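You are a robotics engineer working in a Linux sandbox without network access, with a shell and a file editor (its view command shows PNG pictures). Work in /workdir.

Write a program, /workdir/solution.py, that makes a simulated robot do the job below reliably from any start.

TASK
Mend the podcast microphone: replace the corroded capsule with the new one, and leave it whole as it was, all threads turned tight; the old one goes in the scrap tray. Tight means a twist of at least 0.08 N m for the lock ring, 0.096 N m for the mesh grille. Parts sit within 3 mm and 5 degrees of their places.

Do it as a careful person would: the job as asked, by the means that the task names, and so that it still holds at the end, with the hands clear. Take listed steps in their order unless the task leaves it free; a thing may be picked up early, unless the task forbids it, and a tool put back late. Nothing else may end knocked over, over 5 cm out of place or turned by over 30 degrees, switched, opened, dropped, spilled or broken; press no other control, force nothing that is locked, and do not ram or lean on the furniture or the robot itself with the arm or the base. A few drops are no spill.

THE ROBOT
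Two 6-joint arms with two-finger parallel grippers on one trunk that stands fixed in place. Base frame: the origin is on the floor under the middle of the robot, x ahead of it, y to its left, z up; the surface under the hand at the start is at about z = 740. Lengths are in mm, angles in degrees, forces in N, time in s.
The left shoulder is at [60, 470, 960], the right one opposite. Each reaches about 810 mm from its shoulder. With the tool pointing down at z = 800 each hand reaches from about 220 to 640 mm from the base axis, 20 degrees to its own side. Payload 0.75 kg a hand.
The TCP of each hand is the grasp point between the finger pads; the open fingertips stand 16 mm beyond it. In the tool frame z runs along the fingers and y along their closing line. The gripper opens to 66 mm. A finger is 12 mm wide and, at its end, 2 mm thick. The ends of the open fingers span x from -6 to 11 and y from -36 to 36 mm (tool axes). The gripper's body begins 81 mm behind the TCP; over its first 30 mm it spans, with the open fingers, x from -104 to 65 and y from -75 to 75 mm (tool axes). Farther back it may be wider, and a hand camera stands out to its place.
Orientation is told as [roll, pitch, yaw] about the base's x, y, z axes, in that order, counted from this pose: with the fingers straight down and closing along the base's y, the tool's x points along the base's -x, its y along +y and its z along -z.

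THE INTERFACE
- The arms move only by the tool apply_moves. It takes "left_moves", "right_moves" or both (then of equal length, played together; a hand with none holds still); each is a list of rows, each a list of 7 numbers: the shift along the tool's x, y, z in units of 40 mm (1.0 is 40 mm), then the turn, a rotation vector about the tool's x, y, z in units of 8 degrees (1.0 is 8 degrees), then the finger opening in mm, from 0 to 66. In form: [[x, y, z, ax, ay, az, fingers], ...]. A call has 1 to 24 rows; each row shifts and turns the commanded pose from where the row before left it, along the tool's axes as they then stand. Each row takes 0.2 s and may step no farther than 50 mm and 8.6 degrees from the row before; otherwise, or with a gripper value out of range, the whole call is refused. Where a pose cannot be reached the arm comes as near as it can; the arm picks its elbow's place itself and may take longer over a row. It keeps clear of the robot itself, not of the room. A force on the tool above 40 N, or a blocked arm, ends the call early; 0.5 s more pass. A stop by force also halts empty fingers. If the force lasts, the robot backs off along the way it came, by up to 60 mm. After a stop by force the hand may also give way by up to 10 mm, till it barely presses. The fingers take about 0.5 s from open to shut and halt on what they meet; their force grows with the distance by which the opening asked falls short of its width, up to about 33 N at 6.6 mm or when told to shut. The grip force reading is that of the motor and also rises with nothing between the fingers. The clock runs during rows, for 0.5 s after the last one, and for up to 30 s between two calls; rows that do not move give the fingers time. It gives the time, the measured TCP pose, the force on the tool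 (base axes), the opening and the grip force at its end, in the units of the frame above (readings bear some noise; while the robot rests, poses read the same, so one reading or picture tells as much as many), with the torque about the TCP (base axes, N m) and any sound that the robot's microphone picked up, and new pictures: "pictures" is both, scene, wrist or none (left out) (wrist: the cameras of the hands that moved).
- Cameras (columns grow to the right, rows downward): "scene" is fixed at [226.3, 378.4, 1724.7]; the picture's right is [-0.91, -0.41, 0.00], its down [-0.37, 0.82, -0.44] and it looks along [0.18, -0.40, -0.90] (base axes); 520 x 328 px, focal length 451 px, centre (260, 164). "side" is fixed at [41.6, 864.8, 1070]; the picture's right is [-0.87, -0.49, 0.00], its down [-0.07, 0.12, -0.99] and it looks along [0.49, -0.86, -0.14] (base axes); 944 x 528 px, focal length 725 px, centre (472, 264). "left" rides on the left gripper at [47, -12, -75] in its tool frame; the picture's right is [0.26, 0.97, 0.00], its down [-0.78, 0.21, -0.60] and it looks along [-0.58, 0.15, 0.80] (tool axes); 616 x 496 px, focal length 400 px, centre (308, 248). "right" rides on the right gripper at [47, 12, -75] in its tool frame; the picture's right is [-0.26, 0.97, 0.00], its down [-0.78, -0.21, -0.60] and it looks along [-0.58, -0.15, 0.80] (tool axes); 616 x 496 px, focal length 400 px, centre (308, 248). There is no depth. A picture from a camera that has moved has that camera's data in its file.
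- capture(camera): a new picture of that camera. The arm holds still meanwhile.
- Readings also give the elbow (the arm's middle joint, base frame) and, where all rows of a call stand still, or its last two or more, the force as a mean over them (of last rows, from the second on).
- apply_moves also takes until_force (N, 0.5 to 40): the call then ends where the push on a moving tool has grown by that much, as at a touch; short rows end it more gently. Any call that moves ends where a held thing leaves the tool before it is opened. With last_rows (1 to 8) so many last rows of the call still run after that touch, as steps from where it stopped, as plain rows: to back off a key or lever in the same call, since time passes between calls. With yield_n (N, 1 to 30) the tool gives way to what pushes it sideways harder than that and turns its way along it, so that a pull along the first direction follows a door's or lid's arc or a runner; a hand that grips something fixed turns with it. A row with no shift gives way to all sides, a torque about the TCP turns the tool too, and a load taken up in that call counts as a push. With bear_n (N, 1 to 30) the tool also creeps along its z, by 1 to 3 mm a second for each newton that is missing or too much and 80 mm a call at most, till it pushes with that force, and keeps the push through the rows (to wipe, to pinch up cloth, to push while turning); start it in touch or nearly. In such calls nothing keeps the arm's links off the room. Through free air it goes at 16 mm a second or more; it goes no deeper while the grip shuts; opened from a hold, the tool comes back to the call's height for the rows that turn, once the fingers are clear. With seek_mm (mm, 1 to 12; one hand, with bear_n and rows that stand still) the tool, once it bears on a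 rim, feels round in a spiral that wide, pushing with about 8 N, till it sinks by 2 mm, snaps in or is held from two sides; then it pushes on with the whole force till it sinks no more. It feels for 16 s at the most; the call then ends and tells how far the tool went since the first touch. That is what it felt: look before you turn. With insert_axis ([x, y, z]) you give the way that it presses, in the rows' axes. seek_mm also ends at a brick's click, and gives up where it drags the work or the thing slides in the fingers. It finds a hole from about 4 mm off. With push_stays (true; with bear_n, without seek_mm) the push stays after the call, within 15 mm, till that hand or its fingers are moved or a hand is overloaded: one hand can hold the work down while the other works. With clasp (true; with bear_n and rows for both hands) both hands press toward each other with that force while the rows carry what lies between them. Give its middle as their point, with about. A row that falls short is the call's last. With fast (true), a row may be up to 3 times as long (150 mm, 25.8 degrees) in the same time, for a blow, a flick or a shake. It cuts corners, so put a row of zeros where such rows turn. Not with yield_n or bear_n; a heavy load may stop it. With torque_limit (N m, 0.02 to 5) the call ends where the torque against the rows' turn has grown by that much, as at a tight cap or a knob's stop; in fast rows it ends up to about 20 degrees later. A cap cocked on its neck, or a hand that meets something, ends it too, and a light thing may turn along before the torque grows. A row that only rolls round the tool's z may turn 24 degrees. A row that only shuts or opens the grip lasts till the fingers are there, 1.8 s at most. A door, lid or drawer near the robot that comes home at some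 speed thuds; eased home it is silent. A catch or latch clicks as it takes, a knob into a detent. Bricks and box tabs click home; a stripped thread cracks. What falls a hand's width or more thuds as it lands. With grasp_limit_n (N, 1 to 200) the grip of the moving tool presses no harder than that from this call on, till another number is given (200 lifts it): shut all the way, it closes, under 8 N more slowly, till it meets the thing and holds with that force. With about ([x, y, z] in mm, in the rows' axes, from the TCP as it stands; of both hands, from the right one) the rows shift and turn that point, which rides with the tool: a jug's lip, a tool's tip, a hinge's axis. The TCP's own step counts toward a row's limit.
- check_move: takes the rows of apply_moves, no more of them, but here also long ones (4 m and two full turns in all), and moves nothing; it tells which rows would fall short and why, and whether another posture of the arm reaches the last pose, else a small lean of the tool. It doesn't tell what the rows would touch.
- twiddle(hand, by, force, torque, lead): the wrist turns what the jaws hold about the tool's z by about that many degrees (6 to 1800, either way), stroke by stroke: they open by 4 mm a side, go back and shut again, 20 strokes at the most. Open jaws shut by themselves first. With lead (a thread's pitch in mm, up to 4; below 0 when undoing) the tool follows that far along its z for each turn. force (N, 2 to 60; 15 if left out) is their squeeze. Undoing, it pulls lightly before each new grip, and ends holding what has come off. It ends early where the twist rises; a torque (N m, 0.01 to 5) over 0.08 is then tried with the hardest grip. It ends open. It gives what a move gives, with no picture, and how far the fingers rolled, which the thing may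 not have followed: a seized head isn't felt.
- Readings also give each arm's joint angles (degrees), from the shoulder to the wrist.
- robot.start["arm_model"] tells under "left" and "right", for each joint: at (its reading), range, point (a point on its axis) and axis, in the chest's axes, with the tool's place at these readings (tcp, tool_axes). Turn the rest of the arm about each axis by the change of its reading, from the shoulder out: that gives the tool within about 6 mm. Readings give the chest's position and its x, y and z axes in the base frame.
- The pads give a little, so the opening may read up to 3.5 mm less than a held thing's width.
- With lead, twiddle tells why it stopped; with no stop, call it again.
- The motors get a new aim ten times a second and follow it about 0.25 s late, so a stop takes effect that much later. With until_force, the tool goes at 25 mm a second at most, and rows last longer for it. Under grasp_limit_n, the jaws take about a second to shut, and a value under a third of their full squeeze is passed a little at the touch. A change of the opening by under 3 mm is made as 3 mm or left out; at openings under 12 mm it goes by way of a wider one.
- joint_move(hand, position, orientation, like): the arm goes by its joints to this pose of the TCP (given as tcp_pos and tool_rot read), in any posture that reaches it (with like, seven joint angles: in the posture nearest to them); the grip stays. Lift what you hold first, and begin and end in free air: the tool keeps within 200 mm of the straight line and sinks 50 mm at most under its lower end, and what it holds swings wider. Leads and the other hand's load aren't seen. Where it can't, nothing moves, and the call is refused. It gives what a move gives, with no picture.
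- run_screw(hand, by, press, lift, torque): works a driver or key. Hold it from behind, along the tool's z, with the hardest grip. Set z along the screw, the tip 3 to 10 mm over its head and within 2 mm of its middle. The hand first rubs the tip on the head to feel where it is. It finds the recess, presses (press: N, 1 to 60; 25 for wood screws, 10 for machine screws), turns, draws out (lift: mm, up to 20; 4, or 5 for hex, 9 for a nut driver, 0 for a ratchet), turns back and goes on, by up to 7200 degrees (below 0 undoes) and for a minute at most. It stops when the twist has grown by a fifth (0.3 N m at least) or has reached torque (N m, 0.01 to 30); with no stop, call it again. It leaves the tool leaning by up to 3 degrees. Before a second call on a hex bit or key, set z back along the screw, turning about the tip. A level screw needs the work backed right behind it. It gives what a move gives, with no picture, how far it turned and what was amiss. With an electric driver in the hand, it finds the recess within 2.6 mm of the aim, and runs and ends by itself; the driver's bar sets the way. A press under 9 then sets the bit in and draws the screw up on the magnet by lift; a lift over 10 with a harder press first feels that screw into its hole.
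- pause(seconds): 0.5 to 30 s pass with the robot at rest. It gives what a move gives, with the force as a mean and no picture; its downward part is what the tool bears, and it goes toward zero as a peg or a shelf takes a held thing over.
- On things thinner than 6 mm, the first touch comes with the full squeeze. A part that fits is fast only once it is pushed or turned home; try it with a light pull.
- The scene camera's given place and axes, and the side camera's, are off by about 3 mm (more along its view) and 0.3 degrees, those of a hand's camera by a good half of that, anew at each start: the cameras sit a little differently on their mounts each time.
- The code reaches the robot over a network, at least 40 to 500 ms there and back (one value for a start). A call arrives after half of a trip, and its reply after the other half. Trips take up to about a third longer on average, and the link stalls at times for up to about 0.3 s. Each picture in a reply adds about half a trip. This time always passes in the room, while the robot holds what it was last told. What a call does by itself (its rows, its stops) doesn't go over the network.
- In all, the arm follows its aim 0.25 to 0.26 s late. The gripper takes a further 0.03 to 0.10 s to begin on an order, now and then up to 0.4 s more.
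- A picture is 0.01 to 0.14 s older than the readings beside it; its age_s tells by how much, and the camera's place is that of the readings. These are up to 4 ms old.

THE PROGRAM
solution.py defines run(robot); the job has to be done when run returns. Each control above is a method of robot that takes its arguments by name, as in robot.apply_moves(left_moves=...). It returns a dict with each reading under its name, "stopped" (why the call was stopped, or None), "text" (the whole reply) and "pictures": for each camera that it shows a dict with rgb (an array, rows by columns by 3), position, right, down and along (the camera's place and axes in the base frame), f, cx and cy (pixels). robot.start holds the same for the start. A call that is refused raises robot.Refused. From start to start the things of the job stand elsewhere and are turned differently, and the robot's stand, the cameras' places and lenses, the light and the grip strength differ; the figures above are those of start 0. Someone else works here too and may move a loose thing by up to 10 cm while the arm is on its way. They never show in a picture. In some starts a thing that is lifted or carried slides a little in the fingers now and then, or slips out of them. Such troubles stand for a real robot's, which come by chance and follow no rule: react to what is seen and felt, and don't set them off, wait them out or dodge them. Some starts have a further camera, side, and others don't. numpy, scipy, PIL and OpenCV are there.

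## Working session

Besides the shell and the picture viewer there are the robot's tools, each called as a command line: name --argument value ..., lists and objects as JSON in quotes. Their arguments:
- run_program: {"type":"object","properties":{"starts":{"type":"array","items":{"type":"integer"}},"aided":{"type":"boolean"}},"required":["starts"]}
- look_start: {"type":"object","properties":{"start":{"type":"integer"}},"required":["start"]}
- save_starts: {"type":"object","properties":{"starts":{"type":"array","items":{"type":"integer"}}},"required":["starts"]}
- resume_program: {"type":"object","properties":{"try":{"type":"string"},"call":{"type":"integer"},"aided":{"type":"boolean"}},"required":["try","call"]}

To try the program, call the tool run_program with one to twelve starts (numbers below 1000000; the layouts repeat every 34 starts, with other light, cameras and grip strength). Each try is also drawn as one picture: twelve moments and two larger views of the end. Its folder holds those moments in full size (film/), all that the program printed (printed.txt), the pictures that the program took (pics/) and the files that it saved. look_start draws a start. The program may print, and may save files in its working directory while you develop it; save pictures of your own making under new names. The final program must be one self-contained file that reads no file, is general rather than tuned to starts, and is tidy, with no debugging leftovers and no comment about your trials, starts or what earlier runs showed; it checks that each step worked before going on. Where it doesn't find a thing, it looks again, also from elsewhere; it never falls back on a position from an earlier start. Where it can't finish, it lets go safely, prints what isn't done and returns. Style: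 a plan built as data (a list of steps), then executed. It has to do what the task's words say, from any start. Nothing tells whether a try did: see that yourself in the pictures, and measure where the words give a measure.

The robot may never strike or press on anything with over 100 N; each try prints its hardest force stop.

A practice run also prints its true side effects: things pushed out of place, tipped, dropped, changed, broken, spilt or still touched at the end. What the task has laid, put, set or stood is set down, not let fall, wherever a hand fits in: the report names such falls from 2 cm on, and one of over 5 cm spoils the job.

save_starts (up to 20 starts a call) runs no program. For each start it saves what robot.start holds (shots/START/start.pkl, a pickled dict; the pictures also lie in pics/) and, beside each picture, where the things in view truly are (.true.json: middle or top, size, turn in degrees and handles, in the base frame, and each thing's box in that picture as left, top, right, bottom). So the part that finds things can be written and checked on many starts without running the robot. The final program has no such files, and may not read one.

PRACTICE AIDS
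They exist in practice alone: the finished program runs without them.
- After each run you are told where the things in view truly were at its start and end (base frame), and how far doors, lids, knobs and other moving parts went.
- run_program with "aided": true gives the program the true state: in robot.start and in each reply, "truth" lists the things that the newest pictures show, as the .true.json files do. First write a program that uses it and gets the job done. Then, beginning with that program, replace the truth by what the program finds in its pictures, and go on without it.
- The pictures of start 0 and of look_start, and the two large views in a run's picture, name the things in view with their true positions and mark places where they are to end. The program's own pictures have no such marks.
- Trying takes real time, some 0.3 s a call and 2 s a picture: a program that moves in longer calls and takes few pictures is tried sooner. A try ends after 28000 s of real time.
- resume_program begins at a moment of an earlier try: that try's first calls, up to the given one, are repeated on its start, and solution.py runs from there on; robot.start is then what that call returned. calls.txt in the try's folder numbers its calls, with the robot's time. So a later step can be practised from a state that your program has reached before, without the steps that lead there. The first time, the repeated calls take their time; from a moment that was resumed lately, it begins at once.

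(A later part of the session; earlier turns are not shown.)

run_program --starts '[1096,1097,1098,1099,1100,1101,1102,1103,1104,1105,1106]'

```text
start 1096: the program ran to its end; ended at 832 s after 495 calls; force stops 0; side effects: none; picture: runs/065_start1096/film.png
truly, at the start (base frame, mm): podcast microphone middle [316.0, -9.0, 796.0], turned -71.0 degrees; new capsule middle [492.0, 29.0, 755.0], turned -50.0 degrees; foam windscreen middle [316.0, -9.0, 876.0], turned -71.0 degrees; mesh grille middle [316.0, -9.0, 864.0], turned -71.0 degrees; scrap tray top [481.0, -72.0, 744.0], turned 72.0 degrees; capsule holder middle [362.0, -140.0, 746.0], turned 90.0 degrees; scrap tray middle [481.0, -72.0, 753.0], turned 72.0 degrees; black keycap middle [362.0, 356.0, 745.0], turned -84.0 degrees; orange keycap middle [422.0, 356.0, 745.0], turned -99.0 degrees
truly, at the end (base frame, mm): podcast microphone middle [320.0, -11.0, 796.0], turned -75.0 degrees; new capsule middle [320.0, -11.0, 859.0], turned -71.0 degrees; foam windscreen middle [321.0, -11.0, 876.0], turned -71.0 degrees; mesh grille middle [320.0, -11.0, 864.0], turned 108.0 degrees; corroded capsule middle [487.0, -75.0, 759.0], turned -80.0 degrees; scrap tray top [481.0, -72.0, 744.0], turned 72.0 degrees; red plug middle [408.0, -565.0, 745.0], turned 90.0 degrees; red plug middle [408.0, -525.0, 745.0], turned 90.0 degrees; red keycap middle [362.0, 460.0, 745.0], turned -94.0 degrees; keypad case middle [462.0, 610.0, 757.0], turned -90.0 degrees; white keycap middle [422.0, 460.0, 745.0], turned -99.0 degrees; purple keycap middle [362.0, 408.0, 745.0], turned -92.0 degrees; blue keycap middle [422.0, 408.0, 745.0], turned -84.0 degrees; yellow keycap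 middle [482.0, 460.0, 745.0], turned -92.0 degrees; black keycap middle [362.0, 356.0, 745.0], turned -84.0 degrees; red patch lead middle [524.0, -545.0, 742.0]
The microphone is mended.

start 1097: the program ran to its end; ended at 832 s after 497 calls; force stops 0; side effects: none; picture: runs/065_start1097/film.png
truly, at the start (base frame, mm): podcast microphone middle [435.0, 195.0, 796.0], turned -53.0 degrees; new capsule middle [453.0, 57.0, 755.0], turned 41.0 degrees; foam windscreen middle [435.0, 195.0, 876.0], turned -53.0 degrees; mesh grille middle [435.0, 195.0, 864.0], turned -53.0 degrees; scrap tray top [552.0, -20.0, 744.0], turned -90.0 degrees; capsule holder middle [412.0, 10.0, 746.0], turned 90.0 degrees; black keycap middle [412.0, 506.0, 745.0], turned -84.0 degrees; orange keycap middle [472.0, 506.0, 745.0], turned -99.0 degrees; scrap tray middle [552.0, -20.0, 753.0], turned -90.0 degrees; purple keycap middle [412.0, 558.0, 745.0], turned -92.0 degrees; blue keycap middle [472.0, 558.0, 745.0], turned -84.0 degrees; jog wheel middle [592.0, 500.0, 748.0], turned 90.0 degrees; leaflet middle [719.0, 132.0, 873.0], turned -94.0 degrees; red keycap middle [412.0, 610.0, 745.0], turned -94.0 degrees
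truly, at the end (base frame, mm): podcast microphone middle [435.0, 201.0, 796.0], turned -49.0 degrees; new capsule middle [434.0, 201.0, 859.0], turned 31.0 degrees; foam windscreen middle [435.0, 201.0, 876.0], turned -80.0 degrees; mesh grille middle [435.0, 201.0, 864.0], turned 120.0 degrees; corroded capsule middle [560.0, -26.0, 759.0], turned -99.0 degrees; scrap tray top [552.0, -20.0, 744.0], turned -90.0 degrees; red keycap middle [412.0, 610.0, 745.0], turned -94.0 degrees; purple keycap middle [412.0, 558.0, 745.0], turned -92.0 degrees; black keycap middle [412.0, 506.0, 745.0], turned -84.0 degrees; white keycap middle [472.0, 610.0, 745.0], turned -99.0 degrees; blue keycap middle [472.0, 558.0, 745.0], turned -84.0 degrees; orange keycap middle [472.0, 506.0, 745.0], turned -99.0 degrees; red plug middle [458.0, -415.0, 745.0], turned 90.0 degrees; yellow keycap middle [532.0, 610.0, 745.0], turned -92.0 degrees; green keycap middle [532.0, 558.0, 745.0], turned -90.0 degrees; red plug middle [458.0, -375.0, 745.0], turned 90.0 degrees
The microphone is mended.

start 1098: the program ran to its end; ended at 1012 s after 576 calls; force stops 0; side effects: none; picture: runs/065_start1098/film.png
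truly, at the start (base frame, mm): podcast microphone middle [458.0, 79.0, 796.0], turned -16.0 degrees; new capsule middle [295.0, -168.0, 755.0], turned 24.0 degrees; foam windscreen middle [458.0, 79.0, 876.0], turned -16.0 degrees; mesh grille middle [458.0, 79.0, 864.0], turned -16.0 degrees; scrap tray top [478.0, -144.0, 744.0], turned 71.0 degrees; capsule holder middle [362.0, -140.0, 746.0], turned 90.0 degrees; black keycap middle [362.0, 356.0, 745.0], turned -84.0 degrees; orange keycap middle [422.0, 356.0, 745.0], turned -99.0 degrees; scrap tray middle [478.0, -144.0, 753.0], turned 71.0 degrees; purple keycap middle [362.0, 408.0, 745.0], turned -92.0 degrees; blue keycap middle [422.0, 408.0, 745.0], turned -84.0 degrees; jog wheel middle [542.0, 350.0, 748.0], turned 90.0 degrees; green keycap middle [482.0, 408.0, 745.0], turned -90.0 degrees; leaflet middle [661.0, 85.0, 873.0], turned -88.0 degrees; red keycap middle [362.0, 460.0, 745.0], turned -94.0 degrees; white keycap middle [422.0, 460.0, 745.0], turned -99.0 degrees
truly, at the end (base frame, mm): podcast microphone middle [447.0, 89.0, 796.0], turned -18.0 degrees; new capsule middle [447.0, 88.0, 859.0], turned 50.0 degrees; foam windscreen middle [447.0, 88.0, 876.0], turned 30.0 degrees; mesh grille middle [447.0, 89.0, 864.0], turned 152.0 degrees; corroded capsule middle [482.0, -151.0, 759.0], turned -58.0 degrees; scrap tray top [478.0, -144.0, 744.0], turned 71.0 degrees; red plug middle [408.0, -565.0, 745.0], turned 90.0 degrees; red plug middle [408.0, -525.0, 745.0], turned 90.0 degrees; red keycap middle [362.0, 460.0, 745.0], turned -94.0 degrees; keypad case middle [462.0, 610.0, 757.0], turned -90.0 degrees; white keycap middle [422.0, 460.0, 745.0], turned -99.0 degrees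; purple keycap middle [362.0, 408.0, 745.0], turned -92.0 degrees; blue keycap middle [422.0, 408.0, 745.0], turned -84.0 degrees; yellow keycap middle [482.0, 460.0, 745.0], turned -92.0 degrees; red patch lead middle [524.0, -545.0, 742.0]; black keycap middle [362.0, 356.0, 745.0], turned -84.0 degrees
The microphone is mended.

start 1099: the program ran to its end; ended at 954 s after 546 calls; force stops 0; side effects: none; picture: runs/065_start1099/film.png
truly, at the start (base frame, mm): podcast microphone middle [414.0, 79.0, 796.0], turned -106.0 degrees; new capsule middle [618.0, 89.0, 755.0], turned -174.0 degrees; foam windscreen middle [414.0, 79.0, 876.0], turned -106.0 degrees; mesh grille middle [414.0, 79.0, 864.0], turned -106.0 degrees; scrap tray top [552.0, -70.0, 744.0], turned -90.0 degrees; capsule holder middle [412.0, -40.0, 746.0], turned 90.0 degrees; scrap tray middle [552.0, -70.0, 753.0], turned -90.0 degrees
truly, at the end (base frame, mm): podcast microphone middle [414.0, 79.0, 796.0], turned -107.0 degrees; new capsule middle [414.0, 79.0, 859.0], turned 170.0 degrees; foam windscreen middle [414.0, 80.0, 876.0], turned -106.0 degrees; mesh grille middle [414.0, 79.0, 864.0], turned 69.0 degrees; corroded capsule middle [558.0, -69.0, 759.0], turned -142.0 degrees; scrap tray top [552.0, -70.0, 744.0], turned -90.0 degrees; red keycap middle [412.0, 560.0, 745.0], turned -94.0 degrees; purple keycap middle [412.0, 508.0, 745.0], turned -92.0 degrees; black keycap middle [412.0, 456.0, 745.0], turned -84.0 degrees; white keycap middle [472.0, 560.0, 745.0], turned -99.0 degrees; blue keycap middle [472.0, 508.0, 745.0], turned -84.0 degrees; red plug middle [458.0, -465.0, 745.0], turned 90.0 degrees; orange keycap middle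 [472.0, 456.0, 745.0], turned -99.0 degrees; red plug middle [458.0, -425.0, 745.0], turned 90.0 degrees; yellow keycap middle [532.0, 560.0, 745.0], turned -92.0 degrees; keypad case middle [512.0, 710.0, 757.0], turned -90.0 degrees
The microphone is mended.

start 1100: the program ran to its end; ended at 961 s after 572 calls; force stops 0; side effects: none; picture: runs/065_start1100/film.png
truly, at the start (base frame, mm): podcast microphone middle [401.0, 90.0, 796.0], turned -122.0 degrees; new capsule middle [361.0, -161.0, 755.0], turned 68.0 degrees; foam windscreen middle [401.0, 90.0, 876.0], turned -122.0 degrees; mesh grille middle [401.0, 90.0, 864.0], turned -122.0 degrees; scrap tray top [457.0, -106.0, 744.0], turned 177.0 degrees; capsule holder middle [362.0, -90.0, 746.0], turned 90.0 degrees; scrap tray middle [457.0, -106.0, 753.0], turned 177.0 degrees; black keycap middle [362.0, 406.0, 745.0], turned -84.0 degrees; orange keycap middle [422.0, 406.0, 745.0], turned -99.0 degrees; purple keycap middle [362.0, 458.0, 745.0], turned -92.0 degrees
truly, at the end (base frame, mm): podcast microphone middle [402.0, 89.0, 796.0], turned -123.0 degrees; new capsule middle [403.0, 89.0, 859.0], turned 66.0 degrees; foam windscreen middle [403.0, 89.0, 876.0], turned -125.0 degrees; mesh grille middle [402.0, 89.0, 864.0], turned 58.0 degrees; corroded capsule middle [459.0, -109.0, 759.0], turned -161.0 degrees; scrap tray top [457.0, -106.0, 744.0], turned 177.0 degrees; red keycap middle [362.0, 510.0, 745.0], turned -94.0 degrees; purple keycap middle [362.0, 458.0, 745.0], turned -92.0 degrees; red plug middle [408.0, -515.0, 745.0], turned 90.0 degrees; white keycap middle [422.0, 510.0, 745.0], turned -99.0 degrees; red plug middle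 [408.0, -475.0, 745.0], turned 90.0 degrees; blue keycap middle [422.0, 458.0, 745.0], turned -84.0 degrees; keypad case middle [462.0, 660.0, 757.0], turned -90.0 degrees; black keycap middle [362.0, 406.0, 745.0], turned -84.0 degrees; yellow keycap middle [482.0, 510.0, 745.0], turned -92.0 degrees; orange keycap middle [422.0, 406.0, 745.0], turned -99.0 degrees
The microphone is mended.

start 1101: the program ran to its end; ended at 888 s after 531 calls; force stops 0; side effects: none; picture: runs/065_start1101/film.png
truly, at the start (base frame, mm): podcast microphone middle [432.0, 87.0, 796.0], turned -143.0 degrees; new capsule middle [420.0, -92.0, 755.0], turned -38.0 degrees; foam windscreen middle [432.0, 87.0, 876.0], turned -143.0 degrees; mesh grille middle [432.0, 87.0, 864.0], turned -143.0 degrees; scrap tray top [502.0, -70.0, 744.0], turned -90.0 degrees; capsule holder middle [362.0, -40.0, 746.0], turned 90.0 degrees; scrap tray middle [502.0, -70.0, 753.0], turned -90.0 degrees; black keycap middle [362.0, 456.0, 745.0], turned -84.0 degrees; red plug middle [408.0, -425.0, 745.0], turned 90.0 degrees; orange keycap middle [422.0, 456.0, 745.0], turned -99.0 degrees
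truly, at the end (base frame, mm): podcast microphone middle [430.0, 88.0, 796.0], turned -146.0 degrees; new capsule middle [430.0, 88.0, 859.0], turned -31.0 degrees; foam windscreen middle [430.0, 88.0, 876.0], turned -144.0 degrees; mesh grille middle [430.0, 88.0, 864.0], turned 20.0 degrees; corroded capsule middle [509.0, -79.0, 759.0], turned 174.0 degrees; scrap tray top [502.0, -70.0, 744.0], turned -90.0 degrees; red keycap middle [362.0, 560.0, 745.0], turned -94.0 degrees; purple keycap middle [362.0, 508.0, 745.0], turned -92.0 degrees; white keycap middle [422.0, 560.0, 745.0], turned -99.0 degrees; black keycap middle [362.0, 456.0, 745.0], turned -84.0 degrees; blue keycap middle [422.0, 508.0, 745.0], turned -84.0 degrees; red plug middle [408.0, -465.0, 745.0], turned 90.0 degrees; orange keycap middle [422.0, 456.0, 745.0], turned -99.0 degrees; yellow keycap middle [482.0, 560.0, 745.0], turned -92.0 degrees; red plug middle [408.0, -425.0, 745.0], turned 90.0 degrees; keypad case middle [462.0, 710.0, 757.0], turned -90.0 degrees
The microphone is mended.

start 1102: the program ran to its end; ended at 964 s after 511 calls; force stops 0; side effects: none; picture: runs/065_start1102/film.png
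truly, at the start (base frame, mm): podcast microphone middle [453.0, 207.0, 796.0], turned -91.0 degrees; new capsule middle [343.0, 126.0, 755.0], turned 4.0 degrees; foam windscreen middle [453.0, 207.0, 876.0], turned -91.0 degrees; mesh grille middle [453.0, 207.0, 864.0], turned -91.0 degrees; scrap tray top [552.0, 30.0, 744.0], turned -90.0 degrees; capsule holder middle [412.0, 60.0, 746.0], turned 90.0 degrees; scrap tray middle [552.0, 30.0, 753.0], turned -90.0 degrees; black keycap middle [412.0, 556.0, 745.0], turned -84.0 degrees; orange keycap middle [472.0, 556.0, 745.0], turned -99.0 degrees; purple keycap middle [412.0, 608.0, 745.0], turned -92.0 degrees
truly, at the end (base frame, mm): podcast microphone middle [451.0, 212.0, 796.0], turned -88.0 degrees; new capsule middle [451.0, 212.0, 859.0], turned 23.0 degrees; foam windscreen middle [451.0, 213.0, 876.0], turned -89.0 degrees; mesh grille middle [451.0, 212.0, 864.0], turned 84.0 degrees; corroded capsule middle [560.0, 27.0, 759.0], turned -99.0 degrees; scrap tray top [552.0, 30.0, 744.0], turned -90.0 degrees; purple keycap middle [412.0, 608.0, 745.0], turned -92.0 degrees; black keycap middle [412.0, 556.0, 745.0], turned -84.0 degrees; red keycap middle [412.0, 660.0, 745.0], turned -94.0 degrees; blue keycap middle [472.0, 608.0, 745.0], turned -84.0 degrees; orange keycap middle [472.0, 556.0, 745.0], turned -99.0 degrees; white keycap middle [472.0, 660.0, 745.0], turned -99.0 degrees; green keycap middle [532.0, 608.0, 745.0], turned -90.0 degrees; yellow keycap middle [532.0, 660.0, 745.0], turned -92.0 degrees; red plug middle [458.0, -365.0, 745.0], turned 90.0 degrees; jog wheel middle [592.0, 550.0, 748.0], turned 90.0 degrees
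The microphone is mended.

start 1103: the program ran to its end; ended at 868 s after 535 calls; force stops 0; side effects: none; picture: runs/065_start1103/film.png
truly, at the start (base frame, mm): podcast microphone middle [352.0, 32.0, 796.0], turned -142.0 degrees; new capsule middle [394.0, -81.0, 755.0], turned 22.0 degrees; foam windscreen middle [352.0, 32.0, 876.0], turned -142.0 degrees; mesh grille middle [352.0, 32.0, 864.0], turned -142.0 degrees; scrap tray top [529.0, -51.0, 744.0], turned 46.0 degrees; capsule holder middle [362.0, -140.0, 746.0], turned 90.0 degrees; black keycap middle [362.0, 356.0, 745.0], turned -84.0 degrees; scrap tray middle [529.0, -51.0, 753.0], turned 46.0 degrees; orange keycap middle [422.0, 356.0, 745.0], turned -99.0 degrees; purple keycap middle [362.0, 408.0, 745.0], turned -92.0 degrees; blue keycap middle [422.0, 408.0, 745.0], turned -84.0 degrees; jog wheel middle [542.0, 350.0, 748.0], turned 90.0 degrees; green keycap middle [482.0, 408.0, 745.0], turned -90.0 degrees; red keycap middle [362.0, 460.0, 745.0], turned -94.0 degrees; white keycap middle [422.0, 460.0, 745.0], turned -99.0 degrees
truly, at the end (base frame, mm): podcast microphone middle [355.0, 30.0, 796.0], turned -147.0 degrees; new capsule middle [355.0, 30.0, 859.0], turned -6.0 degrees; foam windscreen middle [355.0, 30.0, 876.0], turned -138.0 degrees; mesh grille middle [355.0, 30.0, 864.0], turned 47.0 degrees; corroded capsule middle [535.0, -53.0, 759.0], turned 160.0 degrees; scrap tray top [530.0, -50.0, 744.0], turned 46.0 degrees; red plug middle [408.0, -565.0, 745.0], turned 90.0 degrees; red plug middle [408.0, -525.0, 745.0], turned 90.0 degrees; red keycap middle [362.0, 460.0, 745.0], turned -94.0 degrees; keypad case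 middle [462.0, 610.0, 757.0], turned -90.0 degrees; white keycap middle [422.0, 460.0, 745.0], turned -99.0 degrees; purple keycap middle [362.0, 408.0, 745.0], turned -92.0 degrees; blue keycap middle [422.0, 408.0, 745.0], turned -84.0 degrees; yellow keycap middle [482.0, 460.0, 745.0], turned -92.0 degrees; black keycap middle [362.0, 356.0, 745.0], turned -84.0 degrees; red patch lead middle [524.0, -545.0, 742.0]
The microphone is mended.

start 1104: the program ran to its end; ended at 1126 s after 596 calls; force stops 0; side effects: none; picture: runs/065_start1104/film.png
truly, at the start (base frame, mm): podcast microphone middle [477.0, 94.0, 796.0], turned -130.0 degrees; new capsule middle [362.0, 72.0, 755.0], turned 24.0 degrees; foam windscreen middle [477.0, 94.0, 876.0], turned -130.0 degrees; mesh grille middle [477.0, 94.0, 864.0], turned -130.0 degrees; scrap tray top [502.0, -70.0, 744.0], turned -90.0 degrees; capsule holder middle [362.0, -40.0, 746.0], turned 90.0 degrees; scrap tray middle [502.0, -70.0, 753.0], turned -90.0 degrees; black keycap middle [362.0, 456.0, 745.0], turned -84.0 degrees; orange keycap middle [422.0, 456.0, 745.0], turned -99.0 degrees; jog wheel middle [542.0, 450.0, 748.0], turned 90.0 degrees; purple keycap middle [362.0, 508.0, 745.0], turned -92.0 degrees; blue keycap middle [422.0, 508.0, 745.0], turned -84.0 degrees; green keycap middle [482.0, 508.0, 745.0], turned -90.0 degrees; leaflet middle [746.0, 66.0, 873.0], turned -84.0 degrees; red plug middle [408.0, -425.0, 745.0], turned 90.0 degrees
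truly, at the end (base frame, mm): podcast microphone middle [464.0, 104.0, 796.0], turned -130.0 degrees; new capsule middle [464.0, 104.0, 859.0], turned 81.0 degrees; foam windscreen middle [463.0, 104.0, 876.0], turned -27.0 degrees; mesh grille middle [464.0, 104.0, 864.0], turned 61.0 degrees; corroded capsule middle [505.0, -70.0, 759.0], turned -172.0 degrees; scrap tray top [502.0, -70.0, 744.0], turned -90.0 degrees; red keycap middle [362.0, 560.0, 745.0], turned -94.0 degrees; purple keycap middle [362.0, 508.0, 745.0], turned -92.0 degrees; white keycap middle [422.0, 560.0, 745.0], turned -99.0 degrees; black keycap middle [362.0, 456.0, 745.0], turned -84.0 degrees; blue keycap middle [422.0, 508.0, 745.0], turned -84.0 degrees; red plug middle [408.0, -465.0, 745.0], turned 90.0 degrees; orange keycap middle [422.0, 456.0, 745.0], turned -99.0 degrees; yellow keycap middle [482.0, 560.0, 745.0], turned -92.0 degrees; keypad case middle [462.0, 710.0, 757.0], turned -90.0 degrees; green keycap middle [482.0, 508.0, 745.0], turned -90.0 degrees
Trying again, because the left hand does not reach [461. 109. 907.].
The microphone is mended.

start 1105: the program ran to its end; ended at 980 s after 568 calls; force stops 0; side effects: none; picture: runs/065_start1105/film.png
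truly, at the start (base frame, mm): podcast microphone middle [504.0, 89.0, 796.0], turned -107.0 degrees; new capsule middle [346.0, 68.0, 755.0], turned 27.0 degrees; foam windscreen middle [504.0, 89.0, 876.0], turned -107.0 degrees; mesh grille middle [504.0, 89.0, 864.0], turned -107.0 degrees; scrap tray top [486.0, -65.0, 744.0], turned 0.0 degrees; capsule holder middle [362.0, -90.0, 746.0], turned 90.0 degrees; scrap tray middle [486.0, -65.0, 753.0], turned 0.0 degrees; orange keycap middle [422.0, 406.0, 745.0], turned -99.0 degrees; black keycap middle [362.0, 406.0, 745.0], turned -84.0 degrees; jog wheel middle [542.0, 400.0, 748.0], turned 90.0 degrees; blue keycap middle [422.0, 458.0, 745.0], turned -84.0 degrees; green keycap middle [482.0, 458.0, 745.0], turned -90.0 degrees; purple keycap middle [362.0, 458.0, 745.0], turned -92.0 degrees; white keycap middle [422.0, 510.0, 745.0], turned -99.0 degrees; yellow keycap middle [482.0, 510.0, 745.0], turned -92.0 degrees; red keycap middle [362.0, 510.0, 745.0], turned -94.0 degrees
truly, at the end (base frame, mm): podcast microphone middle [494.0, 99.0, 796.0], turned -108.0 degrees; new capsule middle [494.0, 99.0, 859.0], turned 41.0 degrees; foam windscreen middle [494.0, 99.0, 876.0], turned -31.0 degrees; mesh grille middle [494.0, 99.0, 864.0], turned 62.0 degrees; corroded capsule middle [484.0, -64.0, 759.0], turned -89.0 degrees; scrap tray top [486.0, -66.0, 744.0], turned 0.0 degrees; red keycap middle [362.0, 510.0, 745.0], turned -94.0 degrees; red plug middle [408.0, -515.0, 745.0], turned 90.0 degrees; purple keycap middle [362.0, 458.0, 745.0], turned -92.0 degrees; white keycap middle [422.0, 510.0, 745.0], turned -99.0 degrees; red plug middle [408.0, -475.0, 745.0], turned 90.0 degrees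; keypad case middle [462.0, 660.0, 757.0], turned -90.0 degrees; blue keycap middle [422.0, 458.0, 745.0], turned -84.0 degrees; black keycap middle [362.0, 406.0, 745.0], turned -84.0 degrees; yellow keycap middle [482.0, 510.0, 745.0], turned -92.0 degrees; orange keycap middle [422.0, 406.0, 745.0], turned -99.0 degrees
The microphone is mended.

start 1106: the program ran to its end; ended at 994 s after 567 calls; force stops 0; side effects: none; picture: runs/065_start1106/film.png
truly, at the start (base frame, mm): podcast microphone middle [394.0, 92.0, 796.0], turned -121.0 degrees; new capsule middle [280.0, -195.0, 755.0], turned 55.0 degrees; foam windscreen middle [394.0, 92.0, 876.0], turned -121.0 degrees; mesh grille middle [394.0, 92.0, 864.0], turned -121.0 degrees; scrap tray top [514.0, -85.0, 744.0], turned -48.0 degrees; capsule holder middle [362.0, -140.0, 746.0], turned 90.0 degrees; black keycap middle [362.0, 356.0, 745.0], turned -84.0 degrees; orange keycap middle [422.0, 356.0, 745.0], turned -99.0 degrees; purple keycap middle [362.0, 408.0, 745.0], turned -92.0 degrees; scrap tray middle [514.0, -85.0, 753.0], turned -48.0 degrees; blue keycap middle [422.0, 408.0, 745.0], turned -84.0 degrees; red keycap middle [362.0, 460.0, 745.0], turned -94.0 degrees; jog wheel middle [542.0, 350.0, 748.0], turned 90.0 degrees
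truly, at the end (base frame, mm): podcast microphone middle [396.0, 95.0, 796.0], turned -122.0 degrees; new capsule middle [396.0, 95.0, 859.0], turned 165.0 degrees; foam windscreen middle [396.0, 95.0, 876.0], turned -118.0 degrees; mesh grille middle [396.0, 95.0, 864.0], turned 52.0 degrees; corroded capsule middle [519.0, -83.0, 759.0], turned -158.0 degrees; scrap tray top [515.0, -84.0, 744.0], turned -48.0 degrees; red plug middle [408.0, -565.0, 745.0], turned 90.0 degrees; red plug middle [408.0, -525.0, 745.0], turned 90.0 degrees; red keycap middle [362.0, 460.0, 745.0], turned -94.0 degrees; keypad case middle [462.0, 610.0, 757.0], turned -90.0 degrees; white keycap middle [422.0, 460.0, 745.0], turned -99.0 degrees; purple keycap middle [362.0, 408.0, 745.0], turned -92.0 degrees; blue keycap middle [422.0, 408.0, 745.0], turned -84.0 degrees; yellow keycap middle [482.0, 460.0, 745.0], turned -92.0 degrees; black keycap middle [362.0, 356.0, 745.0], turned -84.0 degrees; red patch lead middle [524.0, -545.0, 742.0]
The microphone is mended.
```

run_program --starts '[20001,20004,20007,20010,20013,20016,20019,20022,20025,20028,20031,20034]'

```text
start 20001: the program ran to its end; ended at 1404 s after 692 calls; force stops 0; side effects: none; picture: runs/066_start20001/film.png
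truly, at the start (base frame, mm): podcast microphone middle [435.0, 195.0, 796.0], turned -53.0 degrees; new capsule middle [453.0, 57.0, 755.0], turned 41.0 degrees; foam windscreen middle [435.0, 195.0, 876.0], turned -53.0 degrees; mesh grille middle [435.0, 195.0, 864.0], turned -53.0 degrees; scrap tray top [552.0, -20.0, 744.0], turned -90.0 degrees; capsule holder middle [412.0, 10.0, 746.0], turned 90.0 degrees; scrap tray middle [552.0, -20.0, 753.0], turned -90.0 degrees; black keycap middle [412.0, 506.0, 745.0], turned -84.0 degrees; red plug middle [458.0, -375.0, 745.0], turned 90.0 degrees; orange keycap middle [472.0, 506.0, 745.0], turned -99.0 degrees
truly, at the end (base frame, mm): podcast microphone middle [436.0, 194.0, 796.0], turned -54.0 degrees; new capsule middle [436.0, 194.0, 859.0], turned 26.0 degrees; foam windscreen middle [437.0, 195.0, 876.0], turned -49.0 degrees; mesh grille middle [436.0, 194.0, 864.0], turned 47.0 degrees; corroded capsule middle [557.0, -30.0, 759.0], turned -68.0 degrees; scrap tray top [553.0, -19.0, 744.0], turned -90.0 degrees; purple keycap middle [412.0, 558.0, 745.0], turned -92.0 degrees; red keycap middle [412.0, 610.0, 745.0], turned -94.0 degrees; black keycap middle [412.0, 506.0, 745.0], turned -84.0 degrees; blue keycap middle [472.0, 558.0, 745.0], turned -84.0 degrees; white keycap middle [472.0, 610.0, 745.0], turned -99.0 degrees; orange keycap middle [472.0, 506.0, 745.0], turned -99.0 degrees; red plug middle [458.0, -415.0, 745.0], turned 90.0 degrees; green keycap middle [532.0, 558.0, 745.0], turned -90.0 degrees; yellow keycap middle [532.0, 610.0, 745.0], turned -92.0 degrees; keypad case middle [512.0, 760.0, 757.0], turned -90.0 degrees
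The microphone is mended.

start 20004: the program ran to its end; ended at 1150 s after 577 calls; force stops 0; side effects: none; picture: runs/066_start20004/film.png
truly, at the start (base frame, mm): podcast microphone middle [401.0, 90.0, 796.0], turned -122.0 degrees; new capsule middle [361.0, -161.0, 755.0], turned 68.0 degrees; foam windscreen middle [401.0, 90.0, 876.0], turned -122.0 degrees; mesh grille middle [401.0, 90.0, 864.0], turned -122.0 degrees; scrap tray top [457.0, -106.0, 744.0], turned 177.0 degrees; capsule holder middle [362.0, -90.0, 746.0], turned 90.0 degrees; scrap tray middle [457.0, -106.0, 753.0], turned 177.0 degrees; black keycap middle [362.0, 406.0, 745.0], turned -84.0 degrees; orange keycap middle [422.0, 406.0, 745.0], turned -99.0 degrees; purple keycap middle [362.0, 458.0, 745.0], turned -92.0 degrees
truly, at the end (base frame, mm): podcast microphone middle [402.0, 90.0, 796.0], turned -123.0 degrees; new capsule middle [402.0, 90.0, 859.0], turned -16.0 degrees; foam windscreen middle [402.0, 90.0, 876.0], turned -109.0 degrees; mesh grille middle [402.0, 90.0, 864.0], turned 58.0 degrees; corroded capsule middle [465.0, -110.0, 759.0], turned -161.0 degrees; scrap tray top [457.0, -106.0, 744.0], turned 177.0 degrees; red keycap middle [362.0, 510.0, 745.0], turned -94.0 degrees; purple keycap middle [362.0, 458.0, 745.0], turned -92.0 degrees; red plug middle [408.0, -515.0, 745.0], turned 90.0 degrees; white keycap middle [422.0, 510.0, 745.0], turned -99.0 degrees; red plug middle [408.0, -475.0, 745.0], turned 90.0 degrees; keypad case middle [462.0, 660.0, 757.0], turned -90.0 degrees; blue keycap middle [422.0, 458.0, 745.0], turned -84.0 degrees; black keycap middle [362.0, 406.0, 745.0], turned -84.0 degrees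; yellow keycap middle [482.0, 510.0, 745.0], turned -92.0 degrees; orange keycap middle [422.0, 406.0, 745.0], turned -99.0 degrees
The microphone is mended.

start 20007: the program ran to its end; ended at 899 s after 559 calls; force stops 0; side effects: none; picture: runs/066_start20007/film.png
truly, at the start (base frame, mm): podcast microphone middle [352.0, 32.0, 796.0], turned -142.0 degrees; new capsule middle [394.0, -80.0, 755.0], turned 22.0 degrees; foam windscreen middle [352.0, 32.0, 876.0], turned -142.0 degrees; mesh grille middle [352.0, 32.0, 864.0], turned -142.0 degrees; scrap tray top [529.0, -51.0, 744.0], turned 46.0 degrees; capsule holder middle [362.0, -140.0, 746.0], turned 90.0 degrees; scrap tray middle [529.0, -51.0, 753.0], turned 46.0 degrees; black keycap middle [362.0, 356.0, 745.0], turned -84.0 degrees; red plug middle [408.0, -525.0, 745.0], turned 90.0 degrees; orange keycap middle [422.0, 356.0, 745.0], turned -99.0 degrees
truly, at the end (base frame, mm): podcast microphone middle [351.0, 32.0, 796.0], turned -143.0 degrees; new capsule middle [351.0, 32.0, 859.0], turned -4.0 degrees; foam windscreen middle [350.0, 33.0, 876.0], turned -168.0 degrees; mesh grille middle [351.0, 32.0, 864.0], turned 30.0 degrees; corroded capsule middle [536.0, -52.0, 759.0], turned 163.0 degrees; scrap tray top [530.0, -50.0, 744.0], turned 46.0 degrees; red plug middle [408.0, -565.0, 745.0], turned 90.0 degrees; red plug middle [408.0, -525.0, 745.0], turned 90.0 degrees; red keycap middle [362.0, 460.0, 745.0], turned -94.0 degrees; keypad case middle [462.0, 610.0, 757.0], turned -90.0 degrees; white keycap middle [422.0, 460.0, 745.0], turned -99.0 degrees; purple keycap middle [362.0, 408.0, 745.0], turned -92.0 degrees; blue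 keycap middle [422.0, 408.0, 745.0], turned -84.0 degrees; yellow keycap middle [482.0, 460.0, 745.0], turned -92.0 degrees; red patch lead middle [524.0, -545.0, 742.0]; black keycap middle [362.0, 356.0, 745.0], turned -84.0 degrees
The microphone is mended.

start 20010: the program ran to its end; ended at 959 s after 550 calls; force stops 0; side effects: none; picture: runs/066_start20010/film.png
truly, at the start (base frame, mm): podcast microphone middle [394.0, 92.0, 796.0], turned -121.0 degrees; new capsule middle [280.0, -195.0, 755.0], turned 55.0 degrees; foam windscreen middle [394.0, 92.0, 876.0], turned -121.0 degrees; mesh grille middle [394.0, 92.0, 864.0], turned -121.0 degrees; scrap tray top [514.0, -85.0, 744.0], turned -48.0 degrees; capsule holder middle [362.0, -140.0, 746.0], turned 90.0 degrees; scrap tray middle [514.0, -85.0, 753.0], turned -48.0 degrees; black keycap middle [362.0, 356.0, 745.0], turned -84.0 degrees; orange keycap middle [422.0, 356.0, 745.0], turned -99.0 degrees; purple keycap middle [362.0, 408.0, 745.0], turned -92.0 degrees; blue keycap middle [422.0, 408.0, 745.0], turned -84.0 degrees; jog wheel middle [542.0, 350.0, 748.0], turned 90.0 degrees; green keycap middle [482.0, 408.0, 745.0], turned -90.0 degrees; red keycap middle [362.0, 460.0, 745.0], turned -94.0 degrees; white keycap middle [422.0, 460.0, 745.0], turned -99.0 degrees
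truly, at the end (base frame, mm): podcast microphone middle [394.0, 91.0, 796.0], turned -120.0 degrees; new capsule middle [394.0, 91.0, 859.0], turned -13.0 degrees; foam windscreen middle [393.0, 91.0, 876.0], turned -140.0 degrees; mesh grille middle [394.0, 91.0, 864.0], turned 43.0 degrees; corroded capsule middle [515.0, -87.0, 759.0], turned -161.0 degrees; scrap tray top [515.0, -84.0, 744.0], turned -48.0 degrees; red plug middle [408.0, -565.0, 745.0], turned 90.0 degrees; red plug middle [408.0, -525.0, 745.0], turned 90.0 degrees; red keycap middle [362.0, 460.0, 745.0], turned -94.0 degrees; keypad case middle [462.0, 610.0, 757.0], turned -90.0 degrees; white keycap middle [422.0, 460.0, 745.0], turned -99.0 degrees; purple keycap middle [362.0, 408.0, 745.0], turned -92.0 degrees; blue keycap middle [422.0, 408.0, 745.0], turned -84.0 degrees; yellow keycap middle [482.0, 460.0, 745.0], turned -92.0 degrees; black keycap middle [362.0, 356.0, 745.0], turned -84.0 degrees; red patch lead middle [524.0, -545.0, 742.0]
The microphone is mended.

start 20013: the program ran to its end; ended at 1209 s after 715 calls; force stops 0; side effects: none; picture: runs/066_start20013/film.png
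truly, at the start (base frame, mm): podcast microphone middle [483.0, 104.0, 796.0], turned -33.0 degrees; new capsule middle [382.0, -184.0, 755.0], turned -69.0 degrees; foam windscreen middle [483.0, 104.0, 876.0], turned -33.0 degrees; mesh grille middle [483.0, 104.0, 864.0], turned -33.0 degrees; scrap tray top [556.0, -63.0, 744.0], turned 146.0 degrees; black keycap middle [412.0, 406.0, 745.0], turned -84.0 degrees; capsule holder middle [412.0, -90.0, 746.0], turned 90.0 degrees; orange keycap middle [472.0, 406.0, 745.0], turned -99.0 degrees; purple keycap middle [412.0, 458.0, 745.0], turned -92.0 degrees; blue keycap middle [472.0, 458.0, 745.0], turned -84.0 degrees; red keycap middle [412.0, 510.0, 745.0], turned -94.0 degrees; green keycap middle [532.0, 458.0, 745.0], turned -90.0 degrees; jog wheel middle [592.0, 400.0, 748.0], turned 90.0 degrees; white keycap middle [472.0, 510.0, 745.0], turned -99.0 degrees; scrap tray middle [556.0, -63.0, 753.0], turned 146.0 degrees; yellow keycap middle [532.0, 510.0, 745.0], turned -92.0 degrees
truly, at the end (base frame, mm): podcast microphone middle [471.0, 116.0, 796.0], turned -33.0 degrees; new capsule middle [471.0, 116.0, 859.0], turned -63.0 degrees; foam windscreen middle [471.0, 115.0, 876.0], turned -159.0 degrees; mesh grille middle [471.0, 116.0, 864.0], turned 156.0 degrees; corroded capsule middle [557.0, -70.0, 756.0], turned -61.0 degrees; scrap tray top [556.0, -62.0, 744.0], turned 146.0 degrees; red keycap middle [412.0, 510.0, 745.0], turned -94.0 degrees; purple keycap middle [412.0, 458.0, 745.0], turned -92.0 degrees; red plug middle [458.0, -515.0, 745.0], turned 90.0 degrees; white keycap middle [472.0, 510.0, 745.0], turned -99.0 degrees; red plug middle [458.0, -475.0, 745.0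], turned 90.0 degrees; black keycap middle [412.0, 406.0, 745.0], turned -84.0 degrees; blue keycap middle [472.0, 458.0, 745.0], turned -84.0 degrees; keypad case middle [512.0, 660.0, 757.0], turned -90.0 degrees; yellow keycap middle [532.0, 510.0, 745.0], turned -92.0 degrees; orange keycap middle [472.0, 406.0, 745.0], turned -99.0 degrees
Trying again, because the corroded capsule has slipped from the fingers.
Trying again, because the left hand does not reach [471. 118. 904.].
The microphone is mended.

start 20016: the program ran to its end; ended at 863 s after 539 calls; force stops 0; side effects: none; picture: runs/066_start20016/film.png
truly, at the start (base frame, mm): podcast microphone middle [287.0, 61.0, 796.0], turned -63.0 degrees; new capsule middle [357.0, -155.0, 755.0], turned 151.0 degrees; foam windscreen middle [287.0, 61.0, 876.0], turned -63.0 degrees; mesh grille middle [287.0, 61.0, 864.0], turned -63.0 degrees; scrap tray top [441.0, 12.0, 744.0], turned -83.0 degrees; capsule holder middle [262.0, -90.0, 746.0], turned 90.0 degrees; scrap tray middle [441.0, 12.0, 753.0], turned -83.0 degrees; leaflet middle [609.0, 95.0, 873.0], turned -93.0 degrees; orange keycap middle [322.0, 406.0, 745.0], turned -99.0 degrees; black keycap middle [262.0, 406.0, 745.0], turned -84.0 degrees
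truly, at the end (base frame, mm): podcast microphone middle [284.0, 54.0, 796.0], turned -53.0 degrees; new capsule middle [283.0, 54.0, 859.0], turned -154.0 degrees; foam windscreen middle [284.0, 53.0, 876.0], turned -62.0 degrees; mesh grille middle [284.0, 54.0, 864.0], turned 111.0 degrees; corroded capsule middle [444.0, 8.0, 759.0], turned -41.0 degrees; scrap tray top [442.0, 11.0, 744.0], turned -83.0 degrees; keypad case middle [362.0, 660.0, 757.0], turned -90.0 degrees; red plug middle [308.0, -515.0, 745.0], turned 90.0 degrees; red keycap middle [262.0, 510.0, 745.0], turned -94.0 degrees; white keycap middle [322.0, 510.0, 745.0], turned -99.0 degrees; red plug middle [308.0, -475.0, 745.0], turned 90.0 degrees; yellow keycap middle [382.0, 510.0, 745.0], turned -92.0 degrees; purple keycap middle [262.0, 458.0, 745.0], turned -92.0 degrees; blue keycap middle [322.0, 458.0, 745.0], turned -84.0 degrees; green keycap middle [382.0, 458.0, 745.0], turned -90.0 degrees; red patch lead middle [424.0, -495.0, 742.0]
The microphone is mended.

start 20019: the program ran to its end; ended at 956 s after 505 calls; force stops 0; side effects: none; picture: runs/066_start20019/film.png
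truly, at the start (base frame, mm): podcast microphone middle [424.0, 225.0, 796.0], turned -50.0 degrees; new capsule middle [529.0, 178.0, 755.0], turned 85.0 degrees; foam windscreen middle [424.0, 225.0, 876.0], turned -50.0 degrees; mesh grille middle [424.0, 225.0, 864.0], turned -50.0 degrees; scrap tray top [551.0, 44.0, 744.0], turned -131.0 degrees; capsule holder middle [412.0, 10.0, 746.0], turned 90.0 degrees; scrap tray middle [551.0, 44.0, 753.0], turned -131.0 degrees
truly, at the end (base frame, mm): podcast microphone middle [423.0, 224.0, 796.0], turned -52.0 degrees; new capsule middle [423.0, 224.0, 859.0], turned -161.0 degrees; foam windscreen middle [423.0, 225.0, 876.0], turned -48.0 degrees; mesh grille middle [423.0, 224.0, 864.0], turned 127.0 degrees; corroded capsule middle [551.0, 36.0, 759.0], turned -53.0 degrees; scrap tray top [551.0, 44.0, 744.0], turned -131.0 degrees; red keycap middle [412.0, 610.0, 745.0], turned -94.0 degrees; purple keycap middle [412.0, 558.0, 745.0], turned -92.0 degrees; black keycap middle [412.0, 506.0, 745.0], turned -84.0 degrees; white keycap middle [472.0, 610.0, 745.0], turned -99.0 degrees; blue keycap middle [472.0, 558.0, 745.0], turned -84.0 degrees; orange keycap middle [472.0, 506.0, 745.0], turned -99.0 degrees; red plug middle [458.0, -415.0, 745.0], turned 90.0 degrees; yellow keycap middle [532.0, 610.0, 745.0], turned -92.0 degrees; green keycap middle [532.0, 558.0, 745.0], turned -90.0 degrees; keypad case middle [512.0, 760.0, 757.0], turned -90.0 degrees
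The microphone is mended.

start 20022: the program ran to its end; ended at 997 s after 557 calls; force stops 0; side effects: none; picture: runs/066_start20022/film.png
truly, at the start (base frame, mm): podcast microphone middle [481.0, 92.0, 796.0], turned -62.0 degrees; new capsule middle [327.0, -14.0, 755.0], turned -88.0 degrees; foam windscreen middle [481.0, 92.0, 876.0], turned -62.0 degrees; mesh grille middle [481.0, 92.0, 864.0], turned -62.0 degrees; scrap tray top [430.0, -188.0, 744.0], turned 24.0 degrees; capsule holder middle [412.0, -90.0, 746.0], turned 90.0 degrees; scrap tray middle [430.0, -188.0, 753.0], turned 24.0 degrees; black keycap middle [412.0, 406.0, 745.0], turned -84.0 degrees; orange keycap middle [472.0, 406.0, 745.0], turned -99.0 degrees; purple keycap middle [412.0, 458.0, 745.0], turned -92.0 degrees; leaflet middle [721.0, 118.0, 873.0], turned -104.0 degrees; blue keycap middle [472.0, 458.0, 745.0], turned -84.0 degrees
truly, at the end (base frame, mm): podcast microphone middle [465.0, 101.0, 796.0], turned -64.0 degrees; new capsule middle [465.0, 101.0, 859.0], turned -33.0 degrees; foam windscreen middle [465.0, 100.0, 876.0], turned -60.0 degrees; mesh grille middle [465.0, 101.0, 864.0], turned 114.0 degrees; corroded capsule middle [436.0, -184.0, 759.0], turned -35.0 degrees; scrap tray top [432.0, -187.0, 744.0], turned 24.0 degrees; red keycap middle [412.0, 510.0, 745.0], turned -94.0 degrees; purple keycap middle [412.0, 458.0, 745.0], turned -92.0 degrees; red plug middle [458.0, -515.0, 745.0], turned 90.0 degrees; white keycap middle [472.0, 510.0, 745.0], turned -99.0 degrees; red plug middle [458.0, -475.0, 745.0], turned 90.0 degrees; black keycap middle [412.0, 406.0, 745.0], turned -84.0 degrees; blue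 keycap middle [472.0, 458.0, 745.0], turned -84.0 degrees; keypad case middle [512.0, 660.0, 757.0], turned -90.0 degrees; yellow keycap middle [532.0, 510.0, 745.0], turned -92.0 degrees; orange keycap middle [472.0, 406.0, 745.0], turned -99.0 degrees
The microphone is mended.

start 20025: the program ran to its end; ended at 901 s after 544 calls; force stops 0; side effects: none; picture: runs/066_start20025/film.png
truly, at the start (base frame, mm): podcast microphone middle [475.0, 145.0, 796.0], turned -73.0 degrees; new capsule middle [606.0, 139.0, 755.0], turned 74.0 degrees; foam windscreen middle [475.0, 145.0, 876.0], turned -73.0 degrees; mesh grille middle [475.0, 145.0, 864.0], turned -73.0 degrees; scrap tray top [552.0, -20.0, 744.0], turned -90.0 degrees; capsule holder middle [412.0, 10.0, 746.0], turned 90.0 degrees; black keycap middle [412.0, 506.0, 745.0], turned -84.0 degrees; orange keycap middle [472.0, 506.0, 745.0], turned -99.0 degrees; scrap tray middle [552.0, -20.0, 753.0], turned -90.0 degrees; purple keycap middle [412.0, 558.0, 745.0], turned -92.0 degrees; jog wheel middle [592.0, 500.0, 748.0], turned 90.0 degrees; blue keycap middle [472.0, 558.0, 745.0], turned -84.0 degrees; green keycap middle [532.0, 558.0, 745.0], turned -90.0 degrees; red keycap middle [412.0, 610.0, 745.0], turned -94.0 degrees; leaflet middle [797.0, 219.0, 873.0], turned -104.0 degrees; white keycap middle [472.0, 610.0, 745.0], turned -99.0 degrees
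truly, at the end (base frame, mm): podcast microphone middle [474.0, 145.0, 796.0], turned -73.0 degrees; new capsule middle [474.0, 145.0, 859.0], turned 64.0 degrees; foam windscreen middle [474.0, 145.0, 876.0], turned -69.0 degrees; mesh grille middle [474.0, 145.0, 864.0], turned 116.0 degrees; corroded capsule middle [553.0, -13.0, 759.0], turned -82.0 degrees; scrap tray top [552.0, -20.0, 744.0], turned -90.0 degrees; red keycap middle [412.0, 610.0, 745.0], turned -94.0 degrees; purple keycap middle [412.0, 558.0, 745.0], turned -92.0 degrees; black keycap middle [412.0, 506.0, 745.0], turned -84.0 degrees; white keycap middle [472.0, 610.0, 745.0], turned -99.0 degrees; blue keycap middle [472.0, 558.0, 745.0], turned -84.0 degrees; orange keycap middle [472.0, 506.0, 745.0], turned -99.0 degrees; yellow keycap middle [532.0, 610.0, 745.0], turned -92.0 degrees; green keycap middle [532.0, 558.0, 745.0], turned -90.0 degrees; keypad case middle [512.0, 760.0, 757.0], turned -90.0 degrees; red plug middle [458.0, -375.0, 745.0], turned 90.0 degrees
The microphone is mended.

start 20028: the program ran to its end; ended at 981 s after 582 calls; force stops 0; side effects: none; picture: runs/066_start20028/film.png
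truly, at the start (base frame, mm): podcast microphone middle [495.0, 108.0, 796.0], turned -62.0 degrees; new capsule middle [313.0, 88.0, 755.0], turned 75.0 degrees; foam windscreen middle [495.0, 108.0, 876.0], turned -62.0 degrees; mesh grille middle [495.0, 108.0, 864.0], turned -62.0 degrees; scrap tray top [502.0, -70.0, 744.0], turned -90.0 degrees; capsule holder middle [362.0, -40.0, 746.0], turned 90.0 degrees; scrap tray middle [502.0, -70.0, 753.0], turned -90.0 degrees; orange keycap middle [422.0, 456.0, 745.0], turned -99.0 degrees; jog wheel middle [542.0, 450.0, 748.0], turned 90.0 degrees; black keycap middle [362.0, 456.0, 745.0], turned -84.0 degrees; green keycap middle [482.0, 508.0, 745.0], turned -90.0 degrees; blue keycap middle [422.0, 508.0, 745.0], turned -84.0 degrees; purple keycap middle [362.0, 508.0, 745.0], turned -92.0 degrees; yellow keycap middle [482.0, 560.0, 745.0], turned -92.0 degrees; white keycap middle [422.0, 560.0, 745.0], turned -99.0 degrees; red keycap middle [362.0, 560.0, 745.0], turned -94.0 degrees
truly, at the end (base frame, mm): podcast microphone middle [478.0, 124.0, 796.0], turned -59.0 degrees; new capsule middle [478.0, 124.0, 859.0], turned 95.0 degrees; foam windscreen middle [477.0, 124.0, 876.0], turned -172.0 degrees; mesh grille middle [478.0, 124.0, 864.0], turned 118.0 degrees; corroded capsule middle [507.0, -75.0, 759.0], turned -109.0 degrees; scrap tray top [502.0, -70.0, 744.0], turned -90.0 degrees; red keycap middle [362.0, 560.0, 745.0], turned -94.0 degrees; purple keycap middle [362.0, 508.0, 745.0], turned -92.0 degrees; white keycap middle [422.0, 560.0, 745.0], turned -99.0 degrees; black keycap middle [362.0, 456.0, 745.0], turned -84.0 degrees; blue keycap middle [422.0, 508.0, 745.0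], turned -84.0 degrees; red plug middle [408.0, -465.0, 745.0], turned 90.0 degrees; orange keycap middle [422.0, 456.0, 745.0], turned -99.0 degrees; yellow keycap middle [482.0, 560.0, 745.0], turned -92.0 degrees; keypad case middle [462.0, 710.0, 757.0], turned -90.0 degrees; green keycap middle [482.0, 508.0, 745.0], turned -90.0 degrees
The microphone is mended.

start 20031: the program ran to its end; ended at 982 s after 604 calls; force stops 0; side effects: none; picture: runs/066_start20031/film.png
truly, at the start (base frame, mm): podcast microphone middle [524.0, 120.0, 796.0], turned -134.0 degrees; new capsule middle [299.0, -7.0, 755.0], turned 160.0 degrees; foam windscreen middle [524.0, 120.0, 876.0], turned -134.0 degrees; mesh grille middle [524.0, 120.0, 864.0], turned -134.0 degrees; scrap tray top [491.0, -82.0, 744.0], turned -126.0 degrees; capsule holder middle [362.0, -90.0, 746.0], turned 90.0 degrees; scrap tray middle [491.0, -82.0, 753.0], turned -126.0 degrees; black keycap middle [362.0, 406.0, 745.0], turned -84.0 degrees; orange keycap middle [422.0, 406.0, 745.0], turned -99.0 degrees; purple keycap middle [362.0, 458.0, 745.0], turned -92.0 degrees; blue keycap middle [422.0, 458.0, 745.0], turned -84.0 degrees; jog wheel middle [542.0, 400.0, 748.0], turned 90.0 degrees; green keycap middle [482.0, 458.0, 745.0], turned -90.0 degrees; red keycap middle [362.0, 510.0, 745.0], turned -94.0 degrees; white keycap middle [422.0, 510.0, 745.0], turned -99.0 degrees
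truly, at the end (base frame, mm): podcast microphone middle [515.0, 129.0, 796.0], turned -137.0 degrees; new capsule middle [516.0, 129.0, 859.0], turned -103.0 degrees; foam windscreen middle [367.0, 85.0, 769.0], turned -155.0 degrees; mesh grille middle [515.0, 129.0, 864.0], turned 39.0 degrees; corroded capsule middle [500.0, -79.0, 759.0], turned -8.0 degrees; scrap tray top [491.0, -82.0, 744.0], turned -126.0 degrees; purple keycap middle [362.0, 458.0, 745.0], turned -92.0 degrees; white keycap middle [422.0, 510.0, 745.0], turned -99.0 degrees; red plug middle [408.0, -515.0, 745.0], turned 90.0 degrees; red plug middle [408.0, -475.0, 745.0], turned 90.0 degrees; keypad case middle [462.0, 660.0, 757.0], turned -90.0 degrees; blue keycap middle [422.0, 458.0, 745.0], turned -84.0 degrees; black keycap middle [362.0, 406.0, 745.0], turned -84.0 degrees; yellow keycap middle [482.0, 510.0, 745.0], turned -92.0 degrees; orange keycap middle [422.0, 406.0, 745.0], turned -99.0 degrees; green keycap middle [482.0, 458.0, 745.0], turned -90.0 degrees
Trying again, because the left hand does not reach [516. 128. 902.].
Trying again, because the left hand does not reach [516. 128. 904.].
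Trying again, because the left hand does not reach [516. 128. 904.].
Trying again, because the left hand does not reach [516. 128. 904.].
Trying again, because the left hand does not reach [516. 128. 904.].
Trying again, because the left hand does not reach [516. 128. 904.].
Trying again, because the left hand does not reach [516. 128. 904.].
Trying again, because the left hand does not reach [516. 128. 904.].
Trying again, because the left hand does not reach [516. 128. 904.].
Trying again, because the left hand does not reach [516. 128. 904.].
Stopped, because the work on the foam windscreen keeps going wrong. Not done: push the foam windscreen on; take the hands away.

start 20034: the program ran to its end; ended at 835 s after 510 calls; force stops 0; side effects: none; picture: runs/066_start20034/film.png
truly, at the start (base frame, mm): podcast microphone middle [316.0, -9.0, 796.0], turned -71.0 degrees; new capsule middle [492.0, 29.0, 755.0], turned -50.0 degrees; foam windscreen middle [316.0, -9.0, 876.0], turned -71.0 degrees; mesh grille middle [316.0, -9.0, 864.0], turned -71.0 degrees; scrap tray top [481.0, -72.0, 744.0], turned 72.0 degrees; capsule holder middle [362.0, -140.0, 746.0], turned 90.0 degrees; black keycap middle [362.0, 356.0, 745.0], turned -84.0 degrees; orange keycap middle [422.0, 356.0, 745.0], turned -99.0 degrees; scrap tray middle [481.0, -72.0, 753.0], turned 72.0 degrees; purple keycap middle [362.0, 408.0, 745.0], turned -92.0 degrees; blue keycap middle [422.0, 408.0, 745.0], turned -84.0 degrees; jog wheel middle [542.0, 350.0, 748.0], turned 90.0 degrees; green keycap middle [482.0, 408.0, 745.0], turned -90.0 degrees; leaflet middle [706.0, 88.0, 873.0], turned -84.0 degrees; red keycap middle [362.0, 460.0, 745.0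], turned -94.0 degrees; white keycap middle [422.0, 460.0, 745.0], turned -99.0 degrees
truly, at the end (base frame, mm): podcast microphone middle [314.0, -9.0, 796.0], turned -73.0 degrees; new capsule middle [313.0, -9.0, 859.0], turned -118.0 degrees; foam windscreen middle [314.0, -9.0, 876.0], turned -72.0 degrees; mesh grille middle [314.0, -9.0, 864.0], turned 92.0 degrees; corroded capsule middle [484.0, -73.0, 759.0], turned -80.0 degrees; scrap tray top [481.0, -72.0, 744.0], turned 72.0 degrees; red plug middle [408.0, -565.0, 745.0], turned 90.0 degrees; red plug middle [408.0, -525.0, 745.0], turned 90.0 degrees; red keycap middle [362.0, 460.0, 745.0], turned -94.0 degrees; keypad case middle [462.0, 610.0, 757.0], turned -90.0 degrees; white keycap middle [422.0, 460.0, 745.0], turned -99.0 degrees; purple keycap middle [362.0, 408.0, 745.0], turned -92.0 degrees; blue keycap middle [422.0, 408.0, 745.0], turned -84.0 degrees; yellow keycap middle [482.0, 460.0, 745.0], turned -92.0 degrees; black keycap middle [362.0, 356.0, 745.0], turned -84.0 degrees; red patch lead middle [524.0, -545.0, 742.0]
The microphone is mended.
```

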